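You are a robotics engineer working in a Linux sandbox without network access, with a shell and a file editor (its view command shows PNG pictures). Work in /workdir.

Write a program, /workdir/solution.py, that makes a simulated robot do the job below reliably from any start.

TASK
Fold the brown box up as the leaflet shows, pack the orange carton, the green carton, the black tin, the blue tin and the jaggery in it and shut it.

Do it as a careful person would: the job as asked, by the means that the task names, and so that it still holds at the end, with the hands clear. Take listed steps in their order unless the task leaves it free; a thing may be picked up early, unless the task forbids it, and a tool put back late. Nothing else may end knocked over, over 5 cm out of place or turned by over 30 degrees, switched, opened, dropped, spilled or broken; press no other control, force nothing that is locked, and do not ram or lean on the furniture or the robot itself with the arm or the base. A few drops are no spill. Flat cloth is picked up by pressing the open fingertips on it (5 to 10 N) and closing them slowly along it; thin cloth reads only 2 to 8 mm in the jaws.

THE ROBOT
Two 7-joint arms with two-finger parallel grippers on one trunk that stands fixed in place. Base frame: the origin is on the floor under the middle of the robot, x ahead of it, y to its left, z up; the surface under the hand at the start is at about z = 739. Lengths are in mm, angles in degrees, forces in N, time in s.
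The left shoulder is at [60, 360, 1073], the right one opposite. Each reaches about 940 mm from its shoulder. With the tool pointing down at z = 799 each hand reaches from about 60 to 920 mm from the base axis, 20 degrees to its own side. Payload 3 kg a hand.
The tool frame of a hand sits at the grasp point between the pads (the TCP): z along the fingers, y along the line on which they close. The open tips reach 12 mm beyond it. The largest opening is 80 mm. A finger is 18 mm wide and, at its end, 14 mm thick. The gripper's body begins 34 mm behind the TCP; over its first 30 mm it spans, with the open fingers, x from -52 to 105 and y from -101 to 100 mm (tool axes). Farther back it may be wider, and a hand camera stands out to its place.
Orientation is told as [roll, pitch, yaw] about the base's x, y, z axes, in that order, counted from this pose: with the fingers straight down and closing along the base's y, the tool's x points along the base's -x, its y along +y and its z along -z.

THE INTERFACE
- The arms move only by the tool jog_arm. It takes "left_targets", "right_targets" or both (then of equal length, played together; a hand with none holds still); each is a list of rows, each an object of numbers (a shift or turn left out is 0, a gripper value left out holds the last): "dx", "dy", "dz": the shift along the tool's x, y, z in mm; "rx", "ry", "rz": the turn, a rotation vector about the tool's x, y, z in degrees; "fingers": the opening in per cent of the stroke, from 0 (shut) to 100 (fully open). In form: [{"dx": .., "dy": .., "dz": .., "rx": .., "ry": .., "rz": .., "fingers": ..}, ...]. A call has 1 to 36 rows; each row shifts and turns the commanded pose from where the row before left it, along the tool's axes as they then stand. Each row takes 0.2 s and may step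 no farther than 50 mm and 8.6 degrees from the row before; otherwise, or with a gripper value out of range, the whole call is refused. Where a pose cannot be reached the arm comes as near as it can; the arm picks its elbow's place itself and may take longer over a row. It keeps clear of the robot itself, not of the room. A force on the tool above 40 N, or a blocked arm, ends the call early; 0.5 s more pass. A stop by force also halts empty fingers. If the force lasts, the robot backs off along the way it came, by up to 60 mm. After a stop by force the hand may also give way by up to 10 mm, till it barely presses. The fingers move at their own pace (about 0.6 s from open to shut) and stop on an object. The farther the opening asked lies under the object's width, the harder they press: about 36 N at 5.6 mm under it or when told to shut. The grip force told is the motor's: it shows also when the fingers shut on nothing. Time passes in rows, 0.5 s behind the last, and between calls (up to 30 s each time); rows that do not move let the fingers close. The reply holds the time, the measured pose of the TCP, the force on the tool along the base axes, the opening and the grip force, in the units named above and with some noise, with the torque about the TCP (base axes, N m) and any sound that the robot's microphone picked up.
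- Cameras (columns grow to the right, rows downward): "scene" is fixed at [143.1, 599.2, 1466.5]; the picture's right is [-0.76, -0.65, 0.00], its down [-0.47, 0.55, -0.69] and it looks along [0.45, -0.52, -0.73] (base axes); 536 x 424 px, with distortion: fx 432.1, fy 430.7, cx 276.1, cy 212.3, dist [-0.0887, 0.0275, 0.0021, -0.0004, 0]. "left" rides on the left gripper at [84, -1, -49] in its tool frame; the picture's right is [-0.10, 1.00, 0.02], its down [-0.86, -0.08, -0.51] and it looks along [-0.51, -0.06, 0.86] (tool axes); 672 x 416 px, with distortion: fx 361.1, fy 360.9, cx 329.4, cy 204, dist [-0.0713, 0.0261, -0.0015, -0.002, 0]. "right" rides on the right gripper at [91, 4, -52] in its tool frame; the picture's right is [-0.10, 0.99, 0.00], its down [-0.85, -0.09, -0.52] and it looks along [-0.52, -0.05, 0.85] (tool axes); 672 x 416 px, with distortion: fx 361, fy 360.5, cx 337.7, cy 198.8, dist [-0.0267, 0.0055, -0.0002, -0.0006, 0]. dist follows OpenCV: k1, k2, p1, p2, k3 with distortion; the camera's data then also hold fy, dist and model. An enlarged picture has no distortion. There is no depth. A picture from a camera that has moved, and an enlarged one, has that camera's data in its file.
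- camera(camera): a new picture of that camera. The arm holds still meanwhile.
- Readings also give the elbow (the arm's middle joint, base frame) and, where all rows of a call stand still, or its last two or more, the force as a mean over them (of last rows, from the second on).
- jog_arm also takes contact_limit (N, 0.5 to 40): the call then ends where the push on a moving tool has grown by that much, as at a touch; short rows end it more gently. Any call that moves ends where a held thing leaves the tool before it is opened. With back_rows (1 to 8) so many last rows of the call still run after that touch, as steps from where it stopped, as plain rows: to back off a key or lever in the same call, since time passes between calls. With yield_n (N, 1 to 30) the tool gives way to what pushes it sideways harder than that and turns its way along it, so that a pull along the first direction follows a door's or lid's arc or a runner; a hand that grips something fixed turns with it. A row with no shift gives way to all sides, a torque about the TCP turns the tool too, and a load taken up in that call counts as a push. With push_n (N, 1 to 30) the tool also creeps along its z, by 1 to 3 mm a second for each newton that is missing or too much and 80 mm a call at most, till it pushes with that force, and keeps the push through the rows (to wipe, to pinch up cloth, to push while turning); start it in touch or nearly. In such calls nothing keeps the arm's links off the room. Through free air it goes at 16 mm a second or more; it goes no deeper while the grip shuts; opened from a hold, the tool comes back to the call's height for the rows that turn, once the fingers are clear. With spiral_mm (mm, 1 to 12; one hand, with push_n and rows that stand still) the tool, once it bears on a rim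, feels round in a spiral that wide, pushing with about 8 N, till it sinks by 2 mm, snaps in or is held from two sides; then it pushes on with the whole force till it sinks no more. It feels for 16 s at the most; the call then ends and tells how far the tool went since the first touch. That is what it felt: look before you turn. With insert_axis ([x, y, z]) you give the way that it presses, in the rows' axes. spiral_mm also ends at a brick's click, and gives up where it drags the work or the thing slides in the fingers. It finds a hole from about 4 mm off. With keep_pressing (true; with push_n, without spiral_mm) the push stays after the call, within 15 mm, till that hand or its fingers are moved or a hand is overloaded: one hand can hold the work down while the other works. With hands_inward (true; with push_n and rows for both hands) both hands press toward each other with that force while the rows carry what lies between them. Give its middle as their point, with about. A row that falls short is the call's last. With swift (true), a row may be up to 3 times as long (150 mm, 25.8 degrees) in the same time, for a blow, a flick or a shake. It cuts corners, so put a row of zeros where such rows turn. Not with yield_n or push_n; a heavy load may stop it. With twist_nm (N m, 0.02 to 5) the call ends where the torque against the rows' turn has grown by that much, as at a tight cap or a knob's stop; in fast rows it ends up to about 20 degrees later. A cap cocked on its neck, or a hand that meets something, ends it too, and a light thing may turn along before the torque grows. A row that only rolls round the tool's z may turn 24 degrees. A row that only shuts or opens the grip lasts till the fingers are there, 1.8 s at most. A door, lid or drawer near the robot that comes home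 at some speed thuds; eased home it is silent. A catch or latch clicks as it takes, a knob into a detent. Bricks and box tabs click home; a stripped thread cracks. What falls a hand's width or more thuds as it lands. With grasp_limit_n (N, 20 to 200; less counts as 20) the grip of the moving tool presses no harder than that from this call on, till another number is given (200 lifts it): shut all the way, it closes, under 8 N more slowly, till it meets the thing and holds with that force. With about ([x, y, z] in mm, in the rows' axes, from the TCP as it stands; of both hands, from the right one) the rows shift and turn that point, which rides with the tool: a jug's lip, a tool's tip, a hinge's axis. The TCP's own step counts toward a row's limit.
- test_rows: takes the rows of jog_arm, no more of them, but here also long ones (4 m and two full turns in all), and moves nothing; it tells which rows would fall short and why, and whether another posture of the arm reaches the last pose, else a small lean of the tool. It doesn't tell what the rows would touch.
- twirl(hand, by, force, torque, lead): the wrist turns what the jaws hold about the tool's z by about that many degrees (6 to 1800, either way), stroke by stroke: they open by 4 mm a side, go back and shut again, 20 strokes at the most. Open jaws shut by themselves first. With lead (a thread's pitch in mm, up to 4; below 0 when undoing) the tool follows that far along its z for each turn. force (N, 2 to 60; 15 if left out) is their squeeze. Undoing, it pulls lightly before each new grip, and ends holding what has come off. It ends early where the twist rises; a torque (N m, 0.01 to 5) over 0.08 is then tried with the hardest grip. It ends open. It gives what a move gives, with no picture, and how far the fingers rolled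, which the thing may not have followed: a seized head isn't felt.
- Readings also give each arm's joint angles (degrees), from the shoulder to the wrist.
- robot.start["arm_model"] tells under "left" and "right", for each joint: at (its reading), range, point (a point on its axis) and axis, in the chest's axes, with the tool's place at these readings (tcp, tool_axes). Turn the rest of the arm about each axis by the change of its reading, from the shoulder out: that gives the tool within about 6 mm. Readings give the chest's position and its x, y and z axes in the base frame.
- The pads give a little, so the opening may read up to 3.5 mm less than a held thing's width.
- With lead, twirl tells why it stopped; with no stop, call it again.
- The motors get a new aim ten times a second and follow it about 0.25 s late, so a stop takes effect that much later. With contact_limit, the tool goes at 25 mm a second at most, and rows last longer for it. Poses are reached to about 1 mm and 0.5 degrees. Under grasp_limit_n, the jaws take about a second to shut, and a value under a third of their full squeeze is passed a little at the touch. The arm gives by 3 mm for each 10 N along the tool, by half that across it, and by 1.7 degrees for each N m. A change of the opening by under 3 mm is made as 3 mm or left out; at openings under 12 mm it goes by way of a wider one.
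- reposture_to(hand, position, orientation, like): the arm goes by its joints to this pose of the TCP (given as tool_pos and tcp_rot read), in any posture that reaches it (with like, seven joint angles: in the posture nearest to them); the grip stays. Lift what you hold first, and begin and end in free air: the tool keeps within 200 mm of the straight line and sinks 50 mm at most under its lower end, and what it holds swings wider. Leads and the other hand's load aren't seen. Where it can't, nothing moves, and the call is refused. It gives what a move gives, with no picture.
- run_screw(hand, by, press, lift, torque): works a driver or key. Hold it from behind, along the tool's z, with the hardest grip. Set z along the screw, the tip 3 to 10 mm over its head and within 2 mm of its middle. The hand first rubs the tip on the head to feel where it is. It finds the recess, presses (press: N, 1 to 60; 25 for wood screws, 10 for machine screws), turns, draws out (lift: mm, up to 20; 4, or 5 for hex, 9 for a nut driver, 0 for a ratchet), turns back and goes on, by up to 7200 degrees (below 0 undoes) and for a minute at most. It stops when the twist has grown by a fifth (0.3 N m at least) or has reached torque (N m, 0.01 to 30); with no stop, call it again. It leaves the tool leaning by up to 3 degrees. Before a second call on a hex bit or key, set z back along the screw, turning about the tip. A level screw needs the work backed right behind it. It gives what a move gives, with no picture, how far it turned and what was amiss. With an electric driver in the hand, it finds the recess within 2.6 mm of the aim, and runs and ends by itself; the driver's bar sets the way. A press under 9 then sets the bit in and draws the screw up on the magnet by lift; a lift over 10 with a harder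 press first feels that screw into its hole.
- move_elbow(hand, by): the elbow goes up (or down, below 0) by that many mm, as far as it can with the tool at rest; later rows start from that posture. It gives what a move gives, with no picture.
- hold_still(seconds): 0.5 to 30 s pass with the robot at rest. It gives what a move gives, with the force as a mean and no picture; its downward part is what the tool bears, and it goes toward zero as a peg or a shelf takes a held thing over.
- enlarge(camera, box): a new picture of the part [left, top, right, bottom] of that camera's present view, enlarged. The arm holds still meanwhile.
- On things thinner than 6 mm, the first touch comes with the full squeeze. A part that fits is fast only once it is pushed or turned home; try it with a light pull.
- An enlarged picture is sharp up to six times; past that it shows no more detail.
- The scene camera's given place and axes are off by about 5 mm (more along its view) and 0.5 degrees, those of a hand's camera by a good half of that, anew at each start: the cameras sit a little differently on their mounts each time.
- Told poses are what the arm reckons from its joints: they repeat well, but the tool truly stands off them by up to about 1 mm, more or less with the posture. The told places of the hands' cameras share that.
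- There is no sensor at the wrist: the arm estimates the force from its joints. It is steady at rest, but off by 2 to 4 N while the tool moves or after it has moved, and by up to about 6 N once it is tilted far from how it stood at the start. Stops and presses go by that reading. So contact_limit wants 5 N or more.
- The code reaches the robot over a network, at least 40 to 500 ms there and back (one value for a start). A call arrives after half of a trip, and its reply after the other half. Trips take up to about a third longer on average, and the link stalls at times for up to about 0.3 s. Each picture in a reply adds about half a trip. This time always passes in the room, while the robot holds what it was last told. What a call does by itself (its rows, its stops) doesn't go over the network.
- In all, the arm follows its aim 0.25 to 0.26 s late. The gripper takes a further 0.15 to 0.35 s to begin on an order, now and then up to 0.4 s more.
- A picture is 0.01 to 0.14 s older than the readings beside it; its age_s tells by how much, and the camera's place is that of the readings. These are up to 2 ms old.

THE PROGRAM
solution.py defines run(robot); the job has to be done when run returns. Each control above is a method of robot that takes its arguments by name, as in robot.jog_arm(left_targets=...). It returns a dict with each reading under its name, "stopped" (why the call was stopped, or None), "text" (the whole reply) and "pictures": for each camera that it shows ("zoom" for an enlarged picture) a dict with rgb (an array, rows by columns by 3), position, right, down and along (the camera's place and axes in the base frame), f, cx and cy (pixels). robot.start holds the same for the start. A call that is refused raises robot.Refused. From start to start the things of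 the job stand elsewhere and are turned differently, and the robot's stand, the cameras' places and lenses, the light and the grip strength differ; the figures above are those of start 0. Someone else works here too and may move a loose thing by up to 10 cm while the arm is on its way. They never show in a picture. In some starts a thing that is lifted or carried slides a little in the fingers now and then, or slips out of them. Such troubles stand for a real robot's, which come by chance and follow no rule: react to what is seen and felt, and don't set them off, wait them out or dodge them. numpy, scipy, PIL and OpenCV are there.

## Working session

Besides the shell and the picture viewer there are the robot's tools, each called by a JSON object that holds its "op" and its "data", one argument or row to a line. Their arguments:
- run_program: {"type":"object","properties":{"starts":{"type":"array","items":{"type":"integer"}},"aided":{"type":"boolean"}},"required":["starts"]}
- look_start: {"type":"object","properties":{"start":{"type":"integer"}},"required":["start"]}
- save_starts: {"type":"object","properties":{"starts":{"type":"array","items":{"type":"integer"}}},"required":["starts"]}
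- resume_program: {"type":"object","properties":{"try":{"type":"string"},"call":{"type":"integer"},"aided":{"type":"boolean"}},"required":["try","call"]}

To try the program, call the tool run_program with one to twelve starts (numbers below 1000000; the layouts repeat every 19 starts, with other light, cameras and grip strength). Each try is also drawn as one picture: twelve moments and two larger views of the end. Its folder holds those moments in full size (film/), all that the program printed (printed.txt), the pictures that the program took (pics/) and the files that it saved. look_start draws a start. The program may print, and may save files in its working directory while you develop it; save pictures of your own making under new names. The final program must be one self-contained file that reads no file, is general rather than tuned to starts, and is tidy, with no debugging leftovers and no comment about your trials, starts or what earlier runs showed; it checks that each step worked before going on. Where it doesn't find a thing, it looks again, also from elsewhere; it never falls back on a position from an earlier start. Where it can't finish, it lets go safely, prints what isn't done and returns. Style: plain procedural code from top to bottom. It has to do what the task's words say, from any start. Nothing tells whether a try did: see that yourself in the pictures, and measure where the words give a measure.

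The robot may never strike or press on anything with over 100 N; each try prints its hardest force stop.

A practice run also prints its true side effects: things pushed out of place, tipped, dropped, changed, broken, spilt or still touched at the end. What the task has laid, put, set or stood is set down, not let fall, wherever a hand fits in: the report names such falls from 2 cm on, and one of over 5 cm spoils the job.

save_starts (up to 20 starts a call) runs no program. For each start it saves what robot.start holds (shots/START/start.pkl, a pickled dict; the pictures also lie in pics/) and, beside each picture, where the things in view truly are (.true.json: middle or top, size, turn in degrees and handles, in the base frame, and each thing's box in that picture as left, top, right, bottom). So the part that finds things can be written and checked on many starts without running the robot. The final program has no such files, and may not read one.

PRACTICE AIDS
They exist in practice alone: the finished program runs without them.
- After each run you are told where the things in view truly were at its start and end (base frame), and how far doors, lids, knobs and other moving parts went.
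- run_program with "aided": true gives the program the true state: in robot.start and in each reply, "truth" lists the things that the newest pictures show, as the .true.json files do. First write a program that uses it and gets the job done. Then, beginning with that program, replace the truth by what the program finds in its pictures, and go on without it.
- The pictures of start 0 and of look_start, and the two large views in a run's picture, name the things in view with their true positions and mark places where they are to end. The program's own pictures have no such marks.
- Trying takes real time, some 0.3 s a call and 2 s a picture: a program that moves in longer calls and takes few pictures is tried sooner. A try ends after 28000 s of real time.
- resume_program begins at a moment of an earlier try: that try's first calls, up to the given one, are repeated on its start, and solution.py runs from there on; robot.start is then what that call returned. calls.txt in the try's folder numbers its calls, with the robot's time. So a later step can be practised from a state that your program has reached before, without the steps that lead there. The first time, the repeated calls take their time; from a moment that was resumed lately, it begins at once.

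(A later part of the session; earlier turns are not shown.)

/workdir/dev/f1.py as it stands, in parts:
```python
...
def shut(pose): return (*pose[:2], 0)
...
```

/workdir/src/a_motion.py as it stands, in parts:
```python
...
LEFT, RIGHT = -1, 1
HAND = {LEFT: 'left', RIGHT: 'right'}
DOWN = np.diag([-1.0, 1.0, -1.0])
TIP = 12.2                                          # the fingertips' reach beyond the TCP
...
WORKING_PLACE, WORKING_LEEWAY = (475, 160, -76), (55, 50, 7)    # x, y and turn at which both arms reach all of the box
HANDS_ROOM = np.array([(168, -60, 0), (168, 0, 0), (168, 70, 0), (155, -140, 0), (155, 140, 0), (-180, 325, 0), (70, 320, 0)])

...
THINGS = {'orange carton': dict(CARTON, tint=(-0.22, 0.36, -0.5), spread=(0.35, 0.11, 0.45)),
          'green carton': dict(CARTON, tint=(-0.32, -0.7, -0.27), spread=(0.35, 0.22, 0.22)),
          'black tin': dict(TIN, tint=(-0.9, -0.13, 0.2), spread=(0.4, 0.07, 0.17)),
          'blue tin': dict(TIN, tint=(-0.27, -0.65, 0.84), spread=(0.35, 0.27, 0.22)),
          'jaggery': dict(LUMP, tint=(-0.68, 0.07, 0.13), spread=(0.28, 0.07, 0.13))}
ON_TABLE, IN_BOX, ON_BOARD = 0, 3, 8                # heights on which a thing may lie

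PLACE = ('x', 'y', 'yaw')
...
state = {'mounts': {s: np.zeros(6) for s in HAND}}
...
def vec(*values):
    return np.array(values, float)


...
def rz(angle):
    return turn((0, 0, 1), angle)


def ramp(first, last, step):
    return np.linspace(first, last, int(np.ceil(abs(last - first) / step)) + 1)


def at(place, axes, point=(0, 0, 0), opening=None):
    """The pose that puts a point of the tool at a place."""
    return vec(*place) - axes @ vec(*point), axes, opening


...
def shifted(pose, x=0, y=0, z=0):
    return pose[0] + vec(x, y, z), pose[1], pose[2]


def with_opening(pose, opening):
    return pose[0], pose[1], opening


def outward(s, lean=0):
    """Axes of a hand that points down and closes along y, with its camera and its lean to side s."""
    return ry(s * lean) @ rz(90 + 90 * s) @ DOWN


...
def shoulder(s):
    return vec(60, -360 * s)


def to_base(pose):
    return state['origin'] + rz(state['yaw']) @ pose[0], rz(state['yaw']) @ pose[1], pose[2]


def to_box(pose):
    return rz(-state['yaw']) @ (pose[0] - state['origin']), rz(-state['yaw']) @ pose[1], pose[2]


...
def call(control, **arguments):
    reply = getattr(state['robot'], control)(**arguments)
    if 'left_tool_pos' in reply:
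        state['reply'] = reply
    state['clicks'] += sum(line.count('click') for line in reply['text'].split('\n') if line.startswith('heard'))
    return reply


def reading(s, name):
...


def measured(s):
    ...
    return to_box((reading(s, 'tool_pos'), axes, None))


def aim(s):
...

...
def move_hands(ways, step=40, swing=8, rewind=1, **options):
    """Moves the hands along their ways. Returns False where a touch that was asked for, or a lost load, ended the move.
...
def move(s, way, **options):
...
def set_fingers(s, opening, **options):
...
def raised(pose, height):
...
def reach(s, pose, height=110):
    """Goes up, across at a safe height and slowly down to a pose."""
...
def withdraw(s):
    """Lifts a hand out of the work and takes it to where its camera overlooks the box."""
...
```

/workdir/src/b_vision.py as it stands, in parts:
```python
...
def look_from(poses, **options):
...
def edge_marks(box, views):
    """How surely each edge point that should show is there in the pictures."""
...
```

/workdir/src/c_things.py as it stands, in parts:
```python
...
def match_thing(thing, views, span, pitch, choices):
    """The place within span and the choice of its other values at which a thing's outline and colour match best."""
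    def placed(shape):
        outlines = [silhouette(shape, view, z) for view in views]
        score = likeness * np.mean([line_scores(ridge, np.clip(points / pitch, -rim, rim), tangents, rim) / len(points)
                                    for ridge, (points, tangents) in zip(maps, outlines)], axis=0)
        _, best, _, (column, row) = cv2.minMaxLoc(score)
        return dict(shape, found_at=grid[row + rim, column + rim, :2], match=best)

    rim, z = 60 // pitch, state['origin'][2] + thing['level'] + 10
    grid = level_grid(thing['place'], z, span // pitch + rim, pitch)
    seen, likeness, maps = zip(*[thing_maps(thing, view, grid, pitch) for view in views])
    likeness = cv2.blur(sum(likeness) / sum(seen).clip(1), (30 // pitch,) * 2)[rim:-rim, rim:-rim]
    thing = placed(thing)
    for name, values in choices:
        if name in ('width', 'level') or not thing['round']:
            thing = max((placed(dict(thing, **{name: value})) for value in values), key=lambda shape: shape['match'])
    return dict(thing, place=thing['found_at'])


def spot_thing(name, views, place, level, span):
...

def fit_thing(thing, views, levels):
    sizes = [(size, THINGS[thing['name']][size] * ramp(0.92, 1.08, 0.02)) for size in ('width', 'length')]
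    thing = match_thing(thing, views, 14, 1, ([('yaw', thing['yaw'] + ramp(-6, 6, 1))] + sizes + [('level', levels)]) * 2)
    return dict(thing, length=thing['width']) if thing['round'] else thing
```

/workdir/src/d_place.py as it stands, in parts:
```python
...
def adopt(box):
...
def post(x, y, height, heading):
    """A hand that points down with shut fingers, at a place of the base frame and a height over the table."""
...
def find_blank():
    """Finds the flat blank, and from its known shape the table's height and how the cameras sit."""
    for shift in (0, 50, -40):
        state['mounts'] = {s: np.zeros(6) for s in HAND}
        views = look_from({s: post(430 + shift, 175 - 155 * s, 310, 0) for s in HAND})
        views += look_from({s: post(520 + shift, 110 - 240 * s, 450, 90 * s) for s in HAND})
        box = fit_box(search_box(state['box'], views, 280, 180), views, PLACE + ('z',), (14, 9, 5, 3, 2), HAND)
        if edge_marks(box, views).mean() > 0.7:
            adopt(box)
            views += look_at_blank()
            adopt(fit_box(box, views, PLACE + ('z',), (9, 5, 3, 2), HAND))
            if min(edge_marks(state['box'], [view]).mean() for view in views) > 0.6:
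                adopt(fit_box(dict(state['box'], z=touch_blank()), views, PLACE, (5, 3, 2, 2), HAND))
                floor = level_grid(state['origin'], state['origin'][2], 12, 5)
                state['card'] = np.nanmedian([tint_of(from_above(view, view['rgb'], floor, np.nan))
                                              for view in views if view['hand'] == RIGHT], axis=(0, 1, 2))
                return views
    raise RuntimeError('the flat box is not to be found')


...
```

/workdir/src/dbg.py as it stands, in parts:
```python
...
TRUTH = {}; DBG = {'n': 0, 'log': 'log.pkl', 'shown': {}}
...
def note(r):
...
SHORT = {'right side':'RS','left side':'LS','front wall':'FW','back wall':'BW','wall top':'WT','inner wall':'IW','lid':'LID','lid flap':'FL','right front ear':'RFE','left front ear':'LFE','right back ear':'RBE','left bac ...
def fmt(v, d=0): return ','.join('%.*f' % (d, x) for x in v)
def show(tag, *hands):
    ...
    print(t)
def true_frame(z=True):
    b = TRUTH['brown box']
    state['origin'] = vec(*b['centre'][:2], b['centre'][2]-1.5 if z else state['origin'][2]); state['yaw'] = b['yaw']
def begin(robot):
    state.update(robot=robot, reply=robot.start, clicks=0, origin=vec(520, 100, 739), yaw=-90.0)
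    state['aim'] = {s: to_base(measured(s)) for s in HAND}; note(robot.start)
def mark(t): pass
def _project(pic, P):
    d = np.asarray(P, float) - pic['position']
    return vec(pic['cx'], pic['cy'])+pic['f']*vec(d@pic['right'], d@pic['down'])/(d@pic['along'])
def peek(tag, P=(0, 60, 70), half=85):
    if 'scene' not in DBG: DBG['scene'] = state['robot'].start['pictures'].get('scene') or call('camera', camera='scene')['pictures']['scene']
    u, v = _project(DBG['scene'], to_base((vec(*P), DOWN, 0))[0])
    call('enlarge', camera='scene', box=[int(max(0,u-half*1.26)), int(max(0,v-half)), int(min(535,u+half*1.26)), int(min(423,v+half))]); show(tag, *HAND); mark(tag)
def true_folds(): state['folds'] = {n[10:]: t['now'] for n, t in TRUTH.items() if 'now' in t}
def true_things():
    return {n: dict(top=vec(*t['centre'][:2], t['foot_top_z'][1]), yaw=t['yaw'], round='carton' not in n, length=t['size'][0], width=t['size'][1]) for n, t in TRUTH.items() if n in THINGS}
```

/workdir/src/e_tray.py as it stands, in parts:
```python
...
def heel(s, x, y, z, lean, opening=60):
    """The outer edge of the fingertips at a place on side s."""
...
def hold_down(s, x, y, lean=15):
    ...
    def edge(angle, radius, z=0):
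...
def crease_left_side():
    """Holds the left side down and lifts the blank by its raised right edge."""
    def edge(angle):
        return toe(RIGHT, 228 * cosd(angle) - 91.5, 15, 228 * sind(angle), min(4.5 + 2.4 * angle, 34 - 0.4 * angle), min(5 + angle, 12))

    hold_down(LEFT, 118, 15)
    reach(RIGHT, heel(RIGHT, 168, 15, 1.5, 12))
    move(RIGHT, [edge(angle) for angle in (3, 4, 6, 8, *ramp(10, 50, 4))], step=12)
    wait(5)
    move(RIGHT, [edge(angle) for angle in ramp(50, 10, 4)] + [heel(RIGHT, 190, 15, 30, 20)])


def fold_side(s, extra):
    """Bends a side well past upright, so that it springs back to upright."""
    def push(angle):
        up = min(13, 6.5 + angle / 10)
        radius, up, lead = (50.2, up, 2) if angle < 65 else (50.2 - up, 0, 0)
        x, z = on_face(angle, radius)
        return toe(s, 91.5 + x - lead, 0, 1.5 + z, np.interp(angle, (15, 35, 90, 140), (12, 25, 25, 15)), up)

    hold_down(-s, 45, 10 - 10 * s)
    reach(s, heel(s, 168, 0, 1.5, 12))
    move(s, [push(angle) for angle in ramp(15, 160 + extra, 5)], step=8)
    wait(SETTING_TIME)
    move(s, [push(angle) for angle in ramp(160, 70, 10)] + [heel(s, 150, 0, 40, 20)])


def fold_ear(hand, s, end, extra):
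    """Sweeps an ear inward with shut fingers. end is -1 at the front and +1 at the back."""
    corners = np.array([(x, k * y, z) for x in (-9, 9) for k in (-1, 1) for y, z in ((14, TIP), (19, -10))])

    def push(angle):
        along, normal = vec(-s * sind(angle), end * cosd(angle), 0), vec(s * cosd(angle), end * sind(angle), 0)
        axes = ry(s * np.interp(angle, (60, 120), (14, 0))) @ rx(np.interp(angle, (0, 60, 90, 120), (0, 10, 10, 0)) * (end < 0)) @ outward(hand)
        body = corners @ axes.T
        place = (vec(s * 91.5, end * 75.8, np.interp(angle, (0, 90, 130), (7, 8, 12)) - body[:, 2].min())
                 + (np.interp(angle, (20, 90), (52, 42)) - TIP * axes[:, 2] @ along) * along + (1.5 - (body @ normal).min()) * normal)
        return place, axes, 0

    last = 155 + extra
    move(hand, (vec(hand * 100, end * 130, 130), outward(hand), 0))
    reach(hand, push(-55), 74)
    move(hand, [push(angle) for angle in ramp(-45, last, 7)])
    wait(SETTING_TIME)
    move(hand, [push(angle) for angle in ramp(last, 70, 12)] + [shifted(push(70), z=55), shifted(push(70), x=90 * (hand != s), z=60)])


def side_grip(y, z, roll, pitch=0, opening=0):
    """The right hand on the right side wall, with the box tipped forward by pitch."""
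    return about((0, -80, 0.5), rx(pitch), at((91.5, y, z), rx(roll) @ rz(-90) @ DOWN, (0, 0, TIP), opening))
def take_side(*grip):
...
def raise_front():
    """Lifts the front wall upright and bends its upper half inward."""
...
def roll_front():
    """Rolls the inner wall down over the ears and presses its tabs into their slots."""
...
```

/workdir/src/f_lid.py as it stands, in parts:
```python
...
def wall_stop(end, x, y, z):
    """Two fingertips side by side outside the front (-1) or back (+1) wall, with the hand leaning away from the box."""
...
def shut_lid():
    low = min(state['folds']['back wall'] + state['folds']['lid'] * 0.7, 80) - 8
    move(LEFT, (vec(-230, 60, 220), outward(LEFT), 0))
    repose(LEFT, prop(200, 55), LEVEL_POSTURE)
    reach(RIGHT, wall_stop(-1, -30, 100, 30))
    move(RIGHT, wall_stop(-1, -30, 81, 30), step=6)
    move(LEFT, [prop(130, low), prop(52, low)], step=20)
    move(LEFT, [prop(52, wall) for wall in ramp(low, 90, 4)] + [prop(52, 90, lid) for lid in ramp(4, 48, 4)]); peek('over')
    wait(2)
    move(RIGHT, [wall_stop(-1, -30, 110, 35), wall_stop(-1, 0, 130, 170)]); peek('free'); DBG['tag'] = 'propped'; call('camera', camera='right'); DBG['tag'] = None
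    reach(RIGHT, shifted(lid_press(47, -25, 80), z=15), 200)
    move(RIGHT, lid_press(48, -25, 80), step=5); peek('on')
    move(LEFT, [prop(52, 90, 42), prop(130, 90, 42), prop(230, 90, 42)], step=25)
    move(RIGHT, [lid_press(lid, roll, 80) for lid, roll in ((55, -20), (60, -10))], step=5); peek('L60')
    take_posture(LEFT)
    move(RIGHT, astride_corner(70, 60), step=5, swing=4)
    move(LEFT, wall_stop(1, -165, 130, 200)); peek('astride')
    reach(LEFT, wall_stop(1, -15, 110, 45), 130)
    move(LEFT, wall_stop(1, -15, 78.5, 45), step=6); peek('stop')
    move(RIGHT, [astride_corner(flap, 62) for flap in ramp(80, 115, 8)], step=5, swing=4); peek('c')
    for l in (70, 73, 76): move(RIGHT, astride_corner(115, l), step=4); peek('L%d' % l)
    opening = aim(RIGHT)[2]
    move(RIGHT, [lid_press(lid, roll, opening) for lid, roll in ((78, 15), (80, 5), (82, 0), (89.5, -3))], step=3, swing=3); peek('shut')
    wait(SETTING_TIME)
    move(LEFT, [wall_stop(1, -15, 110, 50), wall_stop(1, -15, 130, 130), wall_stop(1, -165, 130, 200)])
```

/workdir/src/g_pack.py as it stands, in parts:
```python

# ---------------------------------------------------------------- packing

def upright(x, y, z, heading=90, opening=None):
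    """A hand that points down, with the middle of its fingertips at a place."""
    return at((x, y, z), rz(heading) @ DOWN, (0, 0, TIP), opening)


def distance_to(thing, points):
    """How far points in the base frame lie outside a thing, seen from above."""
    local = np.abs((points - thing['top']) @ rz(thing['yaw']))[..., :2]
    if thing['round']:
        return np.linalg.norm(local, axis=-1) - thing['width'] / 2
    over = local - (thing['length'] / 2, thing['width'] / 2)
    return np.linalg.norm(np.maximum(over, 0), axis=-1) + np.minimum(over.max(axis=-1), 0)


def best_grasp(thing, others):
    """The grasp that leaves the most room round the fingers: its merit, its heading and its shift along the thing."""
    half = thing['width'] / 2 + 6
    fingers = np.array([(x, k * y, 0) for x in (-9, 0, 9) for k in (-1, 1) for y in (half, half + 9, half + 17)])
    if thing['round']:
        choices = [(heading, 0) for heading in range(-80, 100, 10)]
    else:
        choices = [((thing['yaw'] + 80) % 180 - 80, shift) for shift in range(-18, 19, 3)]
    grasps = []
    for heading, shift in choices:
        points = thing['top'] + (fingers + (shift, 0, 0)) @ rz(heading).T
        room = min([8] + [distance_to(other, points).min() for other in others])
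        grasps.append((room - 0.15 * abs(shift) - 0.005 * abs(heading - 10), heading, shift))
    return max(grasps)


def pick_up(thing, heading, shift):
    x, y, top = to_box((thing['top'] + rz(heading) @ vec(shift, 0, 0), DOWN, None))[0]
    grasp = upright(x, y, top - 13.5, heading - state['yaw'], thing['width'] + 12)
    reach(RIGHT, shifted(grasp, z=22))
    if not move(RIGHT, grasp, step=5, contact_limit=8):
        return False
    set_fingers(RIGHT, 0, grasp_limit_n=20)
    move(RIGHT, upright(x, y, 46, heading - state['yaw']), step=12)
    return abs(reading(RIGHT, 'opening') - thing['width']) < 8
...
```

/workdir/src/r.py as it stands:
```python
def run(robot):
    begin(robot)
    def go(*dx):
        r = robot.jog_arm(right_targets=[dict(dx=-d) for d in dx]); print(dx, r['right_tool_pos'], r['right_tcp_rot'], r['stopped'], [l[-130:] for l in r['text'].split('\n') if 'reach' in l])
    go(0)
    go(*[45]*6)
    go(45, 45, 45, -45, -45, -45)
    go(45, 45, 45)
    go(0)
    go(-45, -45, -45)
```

```bash
cd /workdir && python - <<'EOF'
p='/workdir/src/c_things.py'; t=open(p).read()
t=t.replace("if name in ('width', 'level') or not thing['round']:","if name == 'width' or not thing['round']:")
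t=t.replace("def fit_thing(thing, views, levels):","def fit_thing(thing, views):").replace(" + sizes + [('level', levels)]) * 2)"," + sizes) * 2)")
open(p,'w').write(t)
p='/workdir/src/a_motion.py'; t=open(p).read()
t=t.replace("ON_TABLE, IN_BOX, ON_BOARD = 0, 3, 8                # heights on which a thing may lie","ON_BOARD, ELSEWHERE = 8, 3                          # heights on which a thing lies")
open(p,'w').write(t)

p='/workdir/src/e_tray.py'; t=open(p).read()
t=t.replace('''    move(RIGHT, [edge(angle) for angle in ramp(50, 10, 4)] + [heel(RIGHT, 190, 15, 30, 20)])
''','''    move(RIGHT, [edge(angle) for angle in ramp(50, 10, 4)] + [heel(RIGHT, 180, 15, 36, 20)])
    withdraw(LEFT)
''')
t=t.replace("def fold_side(s, extra):","def fold_side(s):").replace("ramp(15, 160 + extra, 5)","ramp(15, 160, 5)")
t=t.replace("def fold_ear(hand, s, end, extra):","def fold_ear(s, end):")
t=t.replace('''    last = 155 + extra
''','''    last = 156 + end
    hand = s if end > 0 or np.linalg.norm(state['origin'][:2] - shoulder(LEFT)) > 470 and state['origin'][0] > 505 else RIGHT
    if hand == RIGHT:
        hold_down(LEFT, 108, 200)
    else:
        take_side(-43 * end, 16, 5 * (end > 0))
''')
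t=t.replace('''shifted(push(70), x=90 * (hand != s), z=60)])
''','''shifted(push(70), x=90 * (hand != s), z=60)])
    withdraw(hand)
    if hand == LEFT:
        set_fingers(RIGHT, 40)
''')
t+='''def fold_front():
    hold_down(LEFT, 45, 90, 18)
    raise_front()
    roll_front()


'''
open(p,'w').write(t)

p='/workdir/src/f_lid.py'; t=open(p).read()
t=t.replace("state['folds']","state['box']")
t=t.replace("peek('free'); DBG['tag'] = 'propped'; call('camera', camera='right'); DBG['tag'] = None","peek('free')")
t=t.replace('''wall_stop(1, -165, 130, 200)])


''','''wall_stop(1, -165, 130, 200)])
    withdraw(LEFT)


''')
open(p,'w').write(t)

open('/workdir/src/g_pack.py','w').write('''# ---------------------------------------------------------------- packing

def upright(x, y, z, heading=90, opening=None):
    """A hand that points down, with the middle of its fingertips at a place."""
    return at((x, y, z), rz(heading) @ DOWN, (0, 0, TIP), opening)


def spot_in_box(place):
    return to_box((vec(*place, 0), DOWN, None))[0][:2]


def heading_for(thing):
    return 10 if thing['round'] else (thing['yaw'] + 80) % 180 - 80


def look_down(place, height, heading):
    """A picture from the right hand over a place of the base frame, or as near to it as the arm reaches."""
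    arm = place - shoulder(RIGHT)
    pose = post(*(shoulder(RIGHT) + arm * min(1, 755 / np.linalg.norm(arm))), height, heading)
    return look_from({RIGHT: [raised(with_opening(aim(RIGHT), None), 150), pose]})


def overlook(middle, span):
    return [look_down(middle + span * vec(*offset), 300, 0)[0] for offset in ((-0.63, -0.33), (-0.63, 0.4), (-0.07, 0.07))]


def locate(thing):
    """Finds a thing where it last was, else round about there, in the box or on the rest of the table."""
    for middle, span in ((None, 0), (thing['place'], 150), (state['origin'][:2], 150), (RIGHT_HALF, 300)):
        if span:
            thing = spot_thing(thing['name'], overlook(middle, span), middle, thing['level'], span)
        heading = heading_for(thing)
        views = look_down(thing['place'] + 15 * rz(heading)[:2, 0], 170, heading)
        found = fit_thing(spot_thing(thing['name'], views, thing['place'], thing['level'], 60), views)
        if found['match'] > 0.45:
            return found
    raise RuntimeError(f"the {thing['name']} is not to be found")


def distance_to(thing, points):
    """How far points in the base frame lie outside a thing, seen from above."""
    local = np.abs((points - thing['place']) @ rz(thing['yaw'])[:2, :2])
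    if thing['round']:
        return np.linalg.norm(local, axis=-1) - thing['width'] / 2
    over = local - (thing['length'] / 2, thing['width'] / 2)
    return np.linalg.norm(np.maximum(over, 0), axis=-1) + np.minimum(over.max(axis=-1), 0)


def best_grasp(thing, things):
    """The grasp that leaves the most room round the fingers: its merit, its heading and its shift along the thing."""
    half = thing['width'] / 2 + 6
    fingers = np.array([(x, k * y) for x in (-9, 0, 9) for k in (-1, 1) for y in (half, half + 9, half + 17)])
    tray = dict(place=state['origin'][:2], yaw=state['yaw'], round=False, length=183, width=152)
    if thing['round']:
        choices = [(heading, 0) for heading in range(-80, 100, 10)]
    else:
        choices = [(heading_for(thing), shift) for shift in range(-18, 19, 3)]
    grasps = []
    for heading, shift in choices:
        points = thing['place'] + (fingers + (shift, 0)) @ rz(-heading)[:2, :2]
        room = min(8, np.abs(distance_to(tray, points)).min() - 8,
                   *[distance_to(other, points).min() for name, other in things.items() if name != thing['name']])
        grasps.append((room - 0.15 * abs(shift) - 0.005 * abs(heading - 10), heading, shift))
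    return max(grasps)


def holding(thing):
    thing['place'] = reading(RIGHT, 'tool_pos')[:2]
    return abs(reading(RIGHT, 'opening') - thing['width'] + 2) < 9


def put_in(thing, things, x, y):
    """Carries a thing low to the box and sets it down on the floor. Returns where to look for the thing next."""
    _, heading, shift = best_grasp(thing, things)
    offset, heading = shift * rz(heading)[:2, 0], heading - state['yaw']
    views = look_from({RIGHT: upright(*spot_in_box(thing['place'] + offset), 58, heading, thing['width'] + 12)}, step=20)
    near = fit_thing(thing, views)
    if near['match'] < 0.3 or np.linalg.norm(near['place'] - thing['place']) > 8:
        return thing
    thing = dict(thing, place=(near['place'] + thing['place']) / 2)
    grasp = upright(*spot_in_box(thing['place'] + offset), thing['level'] + 6.5, heading)
    move(RIGHT, shifted(grasp, z=22), step=15)
    if not move(RIGHT, grasp, step=5, contact_limit=8):
        return thing
    set_fingers(RIGHT, 0, grasp_limit_n=20)
    thing['level'], heading = ELSEWHERE, 90 if x else 0
    if grasp[0][0] > 150:
        legs = [([raised(grasp, 58)], 12), ([upright(215, y + shift, 46, heading), upright(170, y + shift, 72, heading)], 40)]
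    else:
        legs = [([raised(grasp, 84)], 12)]
    for way, step in legs + [([upright(x, y + shift, 72, heading)], 40), ([upright(x, y + shift, 35, heading)], 15)]:
        whole = move(RIGHT, way, step=step, rewind=None)
        if not (holding(thing) and whole):
            break
    else:
        move(RIGHT, upright(x, y + shift, 9.5, heading), step=5, rewind=None, contact_limit=8)
        thing['yaw'] = state['yaw'] + 90
    set_fingers(RIGHT, thing['width'] + 8, grasp_limit_n=200)
    move(RIGHT, raised(aim(RIGHT), 50), step=12)
    return thing


def nudge(thing, s):
    """Pushes a thing on the box's floor toward side s with the back of the shut fingers."""
    x, y = spot_in_box(thing['place'])
    behind = s * (thing['width'] / 2 + 14.5)
    reach(RIGHT, upright(x - behind - 6 * s, y, 32, opening=0))
    if move(RIGHT, upright(x - behind - 6 * s, y, 10), step=5, contact_limit=8):
        move(RIGHT, upright(s * (77 - thing['width'] / 2) - behind, y, 10), step=4)
    move(RIGHT, [shifted(aim(RIGHT), x=-4 * s), shifted(aim(RIGHT), x=-4 * s, z=30)], step=15)


def stow(name, things, s):
    """Brings a carton into the back corner or a tin into the front corner on side s, or a thing into the middle (0)."""
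    thing = things[name]
    for _ in range(12):
        thing = things[name] = locate(thing)
        x, y = spot_in_box(thing['place'])
        row = 0 if s == 0 else thing['width'] / 2 - 60 if thing['round'] else 65 - thing['length'] / 2
        askew = 0 if thing['round'] else abs((thing['yaw'] - state['yaw']) % 180 - 90)
        if abs(x) > 85 - thing['width'] / 2 or abs(y - row) > (10 if s else 35) or askew > 20:
            thing = put_in(thing, things, 32 * s, row)
        elif s and s * x < 70 - thing['width'] / 2:
            nudge(thing, s)
        else:
            return
    raise RuntimeError(f'the {name} does not go into its place')


def pack():
    move(LEFT, (vec(-260, 50, 280), outward(LEFT), 80))
    views = overlook(RIGHT_HALF, 300)
    middle = np.median([spot_thing(name, views, RIGHT_HALF, ON_BOARD, 300)['place'] for name in THINGS], axis=0)
    things = {name: spot_thing(name, views, middle, ON_BOARD, 190) for name in THINGS}
    waiting = [name for name in THINGS if name != 'jaggery']
    while waiting:
        name = max(waiting, key=lambda name: best_grasp(things[name], things)[0])
        waiting.remove(name)
        first_of_kind = any(things[other]['round'] == things[name]['round'] for other in waiting)
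        stow(name, things, LEFT if first_of_kind else RIGHT)
    stow('jaggery', things, 0)


''')
open('/workdir/src/h_run.py','w').write('''# ---------------------------------------------------------------- the job

def let_go():
    """Opens the fingers and draws both hands back out of the work."""
    move_hands({s: with_opening(aim(s), max(30, reading(s, 'opening'))) for s in HAND}, grasp_limit_n=200)
    for s in (RIGHT, LEFT):
        place, axes, _ = aim(s)
        if place[2] < 270:
            move(s, (place - 90 * axes[:, 2], axes, None), step=12)
            withdraw(s)


def achieve(wanted, action, *arguments):
    """Repeats an action until its panels stand as wanted, each between a least and a most angle about a usual one."""
    for _ in range(3):
        try:
            action(*arguments)
        except RuntimeError as trouble:
            print('  retry:', str(trouble)[:90]); peek('trouble', 1)
            let_go()
        survey({name: usual for name, (_, usual, _) in wanted.items()})
        amiss = [name for name, (least, _, most) in wanted.items() if not least <= state['box'][name] <= most]
        if not amiss:
            return
    raise RuntimeError('the ' + ' and the '.join(amiss) + ' will not stay in place')


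def fold_box():
    achieve({'right side': (7, 12, 100)}, crease_right_side)
    achieve({'right side': (7, 16, 100), 'left side': (7, 17, 100)}, crease_left_side)
    for s in (RIGHT, LEFT):
        achieve({HAND[s] + ' side': (80, 91, 105), HAND[s] + ' front ear': (-50, -28, 100), HAND[s] + ' back ear': (-50, -28, 100)}, fold_side, s)
    for s in (LEFT, RIGHT):
        achieve({HAND[s] + ' side': (70, 84, 105), HAND[s] + ' front ear': (78, 92, 110)}, fold_ear, s, -1)
    achieve({'front wall': (8, 19, 100)}, crease_front)
    achieve({'front wall': (84, 90, 96), 'wall top': (45, 85, 135), 'inner wall': (60, 95, 135)}, fold_front)
    for s in (RIGHT, LEFT):
        achieve({HAND[s] + ' back ear': (80, 95, 110)}, fold_ear, s, 1)
    achieve({'back wall': (20, 42, 75), 'left lid wing': (85, 94, 110), 'right lid wing': (85, 94, 110), 'lid flap': (30, 49, 120)}, fold_lid)


def shut_box():
    survey({'back wall': state['box']['back wall'], 'lid': 0})
    achieve({'back wall': (83, 88, 95), 'lid': (87, 92, 100), 'lid flap': (70, 88, 135)}, shut_lid)


def run(robot):
    state.update(robot=robot, reply=robot.start, clicks=0)
    adopt(dict(x=520, y=150, z=739, yaw=0))
    state['aim'] = {s: to_base(measured(s)) for s in HAND}
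    stages = {'laying out': lay_out_blank, 'folding': fold_box, 'packing': pack, 'shutting': shut_box}
    try:
        for name in list(stages):
            stages[name]()
            del stages[name]
        print('The box is folded, packed and shut.')
    except (RuntimeError, robot.Refused) as trouble:
        print(f"Not done: {', '.join(stages)} ({trouble}).")
        let_go()
''')
p='/workdir/src/a_motion.py'; t=open(p).read()
t=t.replace("HANDS_ROOM =","RIGHT_HALF = np.array([620, -220])                  # the middle of the table before the right arm\nHANDS_ROOM =")
open(p,'w').write(t)

p='/workdir/src/dbg.py'; t=open(p).read()
i=t.index('def true_frame')
t=t[:i]+'''def true_frame(z=True):
    b = TRUTH['brown box']
    adopt(dict(state['box'], x=b['centre'][0], y=b['centre'][1], z=b['centre'][2]-1.5 if z else state['origin'][2], yaw=b['yaw']))
def begin(robot, **saved):
    state.update(robot=robot, reply=robot.start, clicks=0, **saved); adopt(saved.get('box') or dict(x=520, y=150, z=739, yaw=0))
    state['aim'] = {s: to_base(measured(s)) for s in HAND}; note(robot.start)
def mark(t): pass
def _project(pic, P):
    d = np.asarray(P, float) - pic['position']
    return vec(pic['cx'], pic['cy'])+pic['f']*vec(d@pic['right'], d@pic['down'])/(d@pic['along'])
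def peek(tag, force=0, P=(0, 60, 70), half=85):
    mark(tag)
    if not (force or DBG.get('peek')): return
    if 'scene' not in DBG: DBG['scene'] = state['robot'].start['pictures'].get('scene') or call('camera', camera='scene')['pictures']['scene']
    u, v = _project(DBG['scene'], to_base((vec(*P), DOWN, 0))[0])
    call('enlarge', camera='scene', box=[int(max(0,u-half*1.26)), int(max(0,v-half)), int(min(535,u+half*1.26)), int(min(423,v+half))]); show(tag, *HAND)
_survey, _locate, _drag, _fit_thing, _read_box = survey, locate, drag_blank, fit_thing, read_box
def read_box(g, views, panels):
    b = _read_box(g, views, panels); T = TRUTH.get('brown box'); t = '%d t%d box %s m%.2f' % (DBG['n'], state['reply']['clock'], fmt([b[k] for k in PLACE]), edge_marks(b, views).mean())
    if T: t += ' err ' + fmt([b['x']-T['centre'][0], b['y']-T['centre'][1], b['z']+1.5-T['centre'][2], b['yaw']-T['yaw']])
    for k in b:
        v = TRUTH.get('brown box ' + k, {}).get('now')
        if k in panels or v is not None and abs(v - b[k]) > 6 and k not in ('wall top', 'inner wall') and not ('front ear' in k and b.get('front wall', 0) > 80): t += ' %s=%d' % (SHORT[k], round(b[k])) + ('/%d' % round(v) if v is not None and abs(v - b[k]) > 2.5 else '')
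    print(t); return b
def survey(e):
    _survey(e)
    with open('state.pkl', 'ab') as f: pickle.dump((DBG['n'], {k: state[k] for k in ('box', 'mounts', 'card')}), f)
def fit_thing(t, v):
    t = _fit_thing(t, v); T = TRUTH.get(t['name'])
    print(' %d %s (%s) m%.2f' % (DBG['n'], t['name'][:3], fmt(spot_in_box(t['place'])), t['match']) + (' e' + fmt(np.r_[t['place'] - T['centre'][:2], t['width'] - T['size'][1]]) if T else ''), end=';' if t['level'] == ON_BOARD or abs(spot_in_box(t['place'])[0]) < 45 else '\\n'); return t
'''
open(p,'w').write(t)
open('/workdir/src/r.py','w').write('')
EOF
sh mk.sh; python -c "import solution"
```

```text
(no output)
```

{"op": "run_program", "data": {
  "starts": [0,9],
  "aided": true
}}

```text
start 0: the program ran to its end; ended at 1130 s after 525 calls; force stops 0; side effects: none; picture: runs/069_start0/film.png
truly, at the start (base frame, mm): brown box middle [442.0, 171.0, 740.0], turned -88.0 degrees; orange carton middle [556.0, -305.0, 756.0], turned 149.0 degrees; brown box inside top [444.0, 171.0, 742.0], turned -88.0 degrees; green carton middle [654.0, -326.0, 756.0], turned 97.0 degrees; black tin middle [674.0, -228.0, 757.0], turned -113.0 degrees; blue tin middle [581.0, -179.0, 757.0], turned -148.0 degrees; jaggery middle [655.0, -110.0, 758.0], turned 79.0 degrees; brown box back wall middle [546.0, 174.0, 740.0], turned to -0.0 degrees (shut 90.0, open 0.0); brown box lid middle [645.0, 177.0, 740.0], turned to 0.0 degrees (shut 90.0, open 0.0); brown box right back ear middle [550.0, 58.0, 740.0], turned to 0.0 degrees (shut 90.0, open 0.0); brown box right lid wing middle [652.0, 71.0, 740.0], turned to 0.0 degrees (shut 90.0, open 0.0); brown box left back ear middle [542.0, 290.0, 740.0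], turned to 0.0 degrees (shut 90.0, open 0.0); brown box left lid wing middle [645.0, 283.0, 740.0], turned to 0.0 degrees (shut 90.0, open 0.0); brown box right side middle [446.0, 54.0, 740.0], turned to -0.0 degrees (shut 90.0, open 0.0); brown box lid flap middle [740.0, 180.0, 740.0], turned to 0.0 degrees (shut 90.0, open 0.0); brown box left side middle [438.0, 287.0, 740.0], turned to -0.0 degrees (shut 90.0, open 0.0)
truly, at the end (base frame, mm): brown box right lid wing middle [490.0, 69.0, 771.0], turned to 96.6 degrees (shut 90.0, open 0.0); brown box left lid wing middle [451.0, 235.0, 771.0], turned to 96.4 degrees (shut 90.0, open 0.0); brown box right side middle [488.0, 62.0, 765.0], turned to 90.5 degrees (shut 90.0, open 0.0); brown box left side middle [446.0, 240.0, 765.0], turned to 90.8 degrees (shut 90.0, open 0.0); brown box lid middle [474.0, 153.0, 790.0], turned to 92.8 degrees (shut 90.0, open 0.0); brown box back wall middle [545.0, 169.0, 765.0], turned to 87.5 degrees (shut 90.0, open 0.0); brown box wall top middle [393.0, 134.0, 791.0], turned to 82.0 degrees (shut 90.0, open 0.0); brown box lid flap middle [401.0, 136.0, 769.0], turned to 86.9 degrees (shut 90.0, open 0.0); brown box inner wall middle [397.0, 135.0, 767.0], turned to 97.1 degrees (shut 90.0, open 0.0); brown box front wall middle [390.0, 133.0, 765.0], turned to 89.5 degrees (shut 90.0, open 0.0); remedy board middle [626.0, -215.0, 743.0], turned 171.0 degrees
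truly, parts that move: brown box back wall turns from 90 (shut) to 0 (open) degrees: -0 at the start, -2.4 to 90.6 on the way, 87.5 at the end; brown box lid turns from 90 (shut) to 0 (open) degrees: 0 at the start, -0.1 to 92.8 on the way, 92.8 at the end; brown box right back ear turns from 90 (shut) to 0 (open) degrees: 0 at the start, -50.4 to 159.3 on the way, 89.5 at the end; brown box right lid wing turns from 90 (shut) to 0 (open) degrees: 0 at the start, 0 to 163.2 on the way, 96.6 at the end; brown box left back ear turns from 90 (shut) to 0 (open) degrees: 0 at the start, -60.7 to 159 on the way, 89.5 at the end; brown box left lid wing turns from 90 (shut) to 0 (open) degrees: 0 at the start, -0.4 to 165 on the way, 96.4 at the end; brown box right side turns from 90 (shut) to 0 (open) degrees: -0 at the start, -0 to 152.3 on the way, 90.5 at the end; brown box lid flap turns from 90 (shut) to 0 (open) degrees: 0 at the start, 0 to 110.7 on the way, 86.9 at the end
23 t44 box 472,164,-77 m0.95 err -0,-1,0,0
34 t62 box 471,164,-77 m0.95 err -1,-1,0,0
54 t108 box 473,164,-77 m0.95 err -0,-0,0,-0 RS=11
73 t147 box 473,164,-77 m0.96 err -1,-1,0,-0 RS=17 LS=17
92 t190 box 474,164,-77 m0.93 err -0,-1,0,-0 RS=90 RFE=-27 RBE=-25
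111 t233 box 474,164,-77 m0.92 err -1,-1,0,-0 LS=92 LFE=-33 LBE=-32
131 t279 box 477,162,-76 m0.91 err -0,-1,0,-0 LS=84 LFE=92
151 t326 box 479,162,-76 m0.92 err -0,-1,0,-0 RS=83 RFE=91
165 t355 box 478,162,-76 m0.89 err -0,-0,0,-0 FW=20
  183 heard: click, click
192 t418 box 479,160,-76 m0.90 err -0,-1,0,-0 FW=89 WT=102/82 IW=93/97
212 t462 box 479,161,-77 m0.89 err -1,-0,0,-1 RBE=94
233 t510 box 480,160,-77 m0.91 err 0,-0,0,0 LBE=94
285 t658 box 478,152,-76 m0.92 err -1,-1,0,-0 BW=42 LW=96 RW=97 FL=49
 294 bla (415,100) m0.74 e-1,0,1; 296 bla (415,99) m0.88 e-2,0,0; 308 bla (-31,-39) m0.69 e-1,-2,0; 315 bla (-54,-38) m0.60 e-1,-2,0
 317 blu (347,21) m0.64 e-1,-1,1; 319 blu (347,20) m0.81 e-2,-1,0; 331 blu (31,-38) m0.58 e-1,-1,0; 338 blu (55,-38) m0.53 e-2,-0,0
 340 ora (462,-33) m0.84 e-1,0,-1; 342 ora (462,-34) m0.81 e-2,0,-1; 354 ora (-32,34) m0.83 e-1,0,-1; 361 ora (-55,34) m0.85 e-1,-1,-1
 363 gre (508,60) m0.78 e2,-1,2; 365 gre (508,59) m0.79 e1,-2,-0; 377 gre (31,33) m0.84 e-2,-0,-1; 384 gre (57,33) m0.77 e-2,-0,-0
 386 jag (296,109) m0.91 e-1,0,1; 388 jag (297,110) m0.85 e0,-1,1; 400 jag (-1,0) m0.85 e0,-0,0;407 t852 box 478,152,-76 m0.92 err -1,-1,0,-0 BW=41 LID=0
446 t945 box 475,152,-77 m0.96 err -0,-1,0,-1 LBE=98/90 BW=87 FL=51/87 LID=94
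485 t1035 box 471,151,-77 m0.96 err -0,-1,0,0 RBE=96/90 LBE=98/90 BW=87 FL=48/87 LID=94
524 t1126 box 466,150,-77 m0.96 err -1,-1,0,0 RBE=96/90 LBE=98/90 BW=87 FL=48/87 LID=94
Not done: shutting (the lid flap will not stay in place).

start 9: the program ran to its end; ended at 568 s after 255 calls; force stops 2, the hardest at 45 N; side effects: none; picture: runs/069_start9/film.png
truly, at the start (base frame, mm): brown box middle [524.0, 251.0, 750.0], turned 5.0 degrees; orange carton middle [645.0, -177.0, 766.0], turned 151.0 degrees; brown box inside top [524.0, 253.0, 752.0], turned 5.0 degrees; green carton middle [691.0, -114.0, 766.0], turned -116.0 degrees; black tin middle [635.0, -76.0, 767.0], turned 71.0 degrees; blue tin middle [574.0, -144.0, 767.0], turned -73.0 degrees; jaggery middle [549.0, -18.0, 767.0], turned -88.0 degrees; brown box right side middle [641.0, 261.0, 750.0], turned to 0.0 degrees (shut 90.0, open 0.0); brown box right front ear middle [649.0, 156.0, 750.0], turned to -0.0 degrees (shut 90.0, open 0.0); brown box front wall middle [533.0, 147.0, 750.0], turned to -0.0 degrees (shut 90.0, open 0.0); brown box wall top middle [535.0, 119.0, 750.0], turned to -0.0 degrees (shut 90.0, open 0.0); remedy leaflet middle [868.0, 293.0, 881.0], turned -76.0 degrees; brown box right back ear middle [632.0, 364.0, 750.0], turned to 0.0 degrees (shut 90.0, open 0.0); brown box inner wall middle [537.0, 91.0, 750.0], turned to -0.0 degrees (shut 90.0, open 0.0); remedy board middle [619.0, -98.0, 753.0], turned -130.0 degrees; brown box back wall middle [516.0, 355.0, 750.0], turned to -0.0 degrees (shut 90.0, open 0.0)
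truly, at the end (base frame, mm): brown box middle [451.0, 151.0, 750.0], turned -71.0 degrees; orange carton middle [645.0, -177.0, 766.0], turned 151.0 degrees; brown box inside top [452.0, 152.0, 752.0], turned -71.0 degrees; green carton middle [691.0, -114.0, 766.0], turned -116.0 degrees; black tin middle [635.0, -76.0, 767.0], turned 71.0 degrees; blue tin middle [574.0, -144.0, 767.0], turned -73.0 degrees; jaggery middle [549.0, -18.0, 767.0], turned -88.0 degrees; brown box right back ear middle [579.0, 83.0, 775.0], turned to -30.6 degrees (shut 90.0, open 0.0); brown box left back ear middle [510.0, 285.0, 775.0], turned to -36.0 degrees (shut 90.0, open 0.0); brown box right side middle [480.0, 65.0, 775.0], turned to 90.2 degrees (shut 90.0, open 0.0); brown box left side middle [422.0, 238.0, 775.0], turned to 90.4 degrees (shut 90.0, open 0.0); brown box right front ear middle [399.0, 68.0, 775.0], turned to 91.3 degrees (shut 90.0, open 0.0); brown box left front ear middle [360.0, 186.0, 775.0], turned to 92.3 degrees (shut 90.0, open 0.0); brown box inner wall middle [371.0, 125.0, 804.0], turned to 51.7 degrees (shut 90.0, open 0.0); remedy board middle [619.0, -98.0, 753.0], turned -130.0 degrees; brown box wall top middle [348.0, 117.0, 793.0], turned to 57.7 degrees (shut 90.0, open 0.0)
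truly, parts that move: brown box right side turns from 90 (shut) to 0 (open) degrees: 0 at the start, 0 to 154.5 on the way, 90.2 at the end; brown box right front ear turns from 90 (shut) to 0 (open) degrees: -0 at the start, -58 to 153.9 on the way, 91.3 at the end; brown box front wall turns from 90 (shut) to 0 (open) degrees: -0 at the start, -0 to 90.6 on the way, 52.2 at the end; brown box wall top turns from 90 (shut) to 0 (open) degrees: -0 at the start, -0 to 98.3 on the way, 57.7 at the end; brown box right back ear turns from 90 (shut) to 0 (open) degrees: 0 at the start, -57.9 to 0.2 on the way, -30.6 at the end; brown box inner wall turns from 90 (shut) to 0 (open) degrees: -0 at the start, -0 to 96 on the way, 51.7 at the end; brown box back wall turns from 90 (shut) to 0 (open) degrees: -0 at the start, -0.1 to 13.8 on the way, -0 at the end; brown box left back ear turns from 90 (shut) to 0 (open) degrees: 0 at the start, -65.5 to 0.2 on the way, -36 at the end
23 t45 box 473,257,-15 m0.98 err -1,-1,-0,0
32 t68 box 437,186,-73 m0.96 err -0,0,-0,-0
43 t88 box 436,186,-73 m0.95 err -1,0,-0,-0
63 t135 box 437,186,-74 m0.96 err -0,-0,-0,0 RS=11
82 t175 box 437,186,-74 m0.96 err -1,-1,-0,0 RS=15 LS=16
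101 t219 box 438,187,-74 m0.93 err -0,-0,-0,0 RS=90 RFE=-31 RBE=-31
120 t264 box 438,187,-74 m0.90 err 0,-0,-0,0 LS=92 LFE=-36 LBE=-37
140 t315 box 440,186,-73 m0.90 err -0,-0,-0,-0 LS=84 LFE=92
160 t361 box 440,186,-73 m0.90 err -0,-0,-0,-0 RS=83 RFE=91
174 t390 box 439,186,-73 m0.92 err 0,0,-0,-0 FW=15
  193 STOP in row 1 (right hand): the held thing left the tool; the commanded 
202 t451 box 448,151,-72 m0.93 err 0,-0,-0,0 FW=48/52 WT=80/57 IW=30/52
  213 STOP in row 34 (right hand): the force on the tool passed its limit at 4
  retry: stopped in row 34 (right hand): the force on the tool passed its limit at 45 N (the readin
214 trouble: l(-40.7,91.8,17.6)F(-1,-0,4)g74.9 r(50.5,-59.9,64.4)F(1,-0,3)g40.9 box(-0,1,2)y1t0 LBE=-36 LS=90 LFE=92 IW=51 WT=68 FW=58 RW=1 RBE=-31 RS=90 RFE=91
228 t508 box 449,151,-71 m0.94 err 0,-0,-0,1 FW=49/52 WT=76/58 IW=34/51
  239 STOP in row 34 (right hand): the force on the tool passed its limit at 4
  retry: stopped in row 34 (right hand): the force on the tool passed its limit at 45 N (the readin
240 trouble: l(-40.6,91.4,17.8)F(-0,-1,3)g74.9 r(50.7,-60.0,64.1)F(1,0,2)g40.9 box(-1,2,2)y0t0 WT=67
254 t565 box 451,151,-71 m0.93 err -0,-0,-0,-0 FW=49/52 WT=79/58 IW=31/52
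Not done: folding, packing, shutting (the front wall and the inner wall will not stay in place).
```

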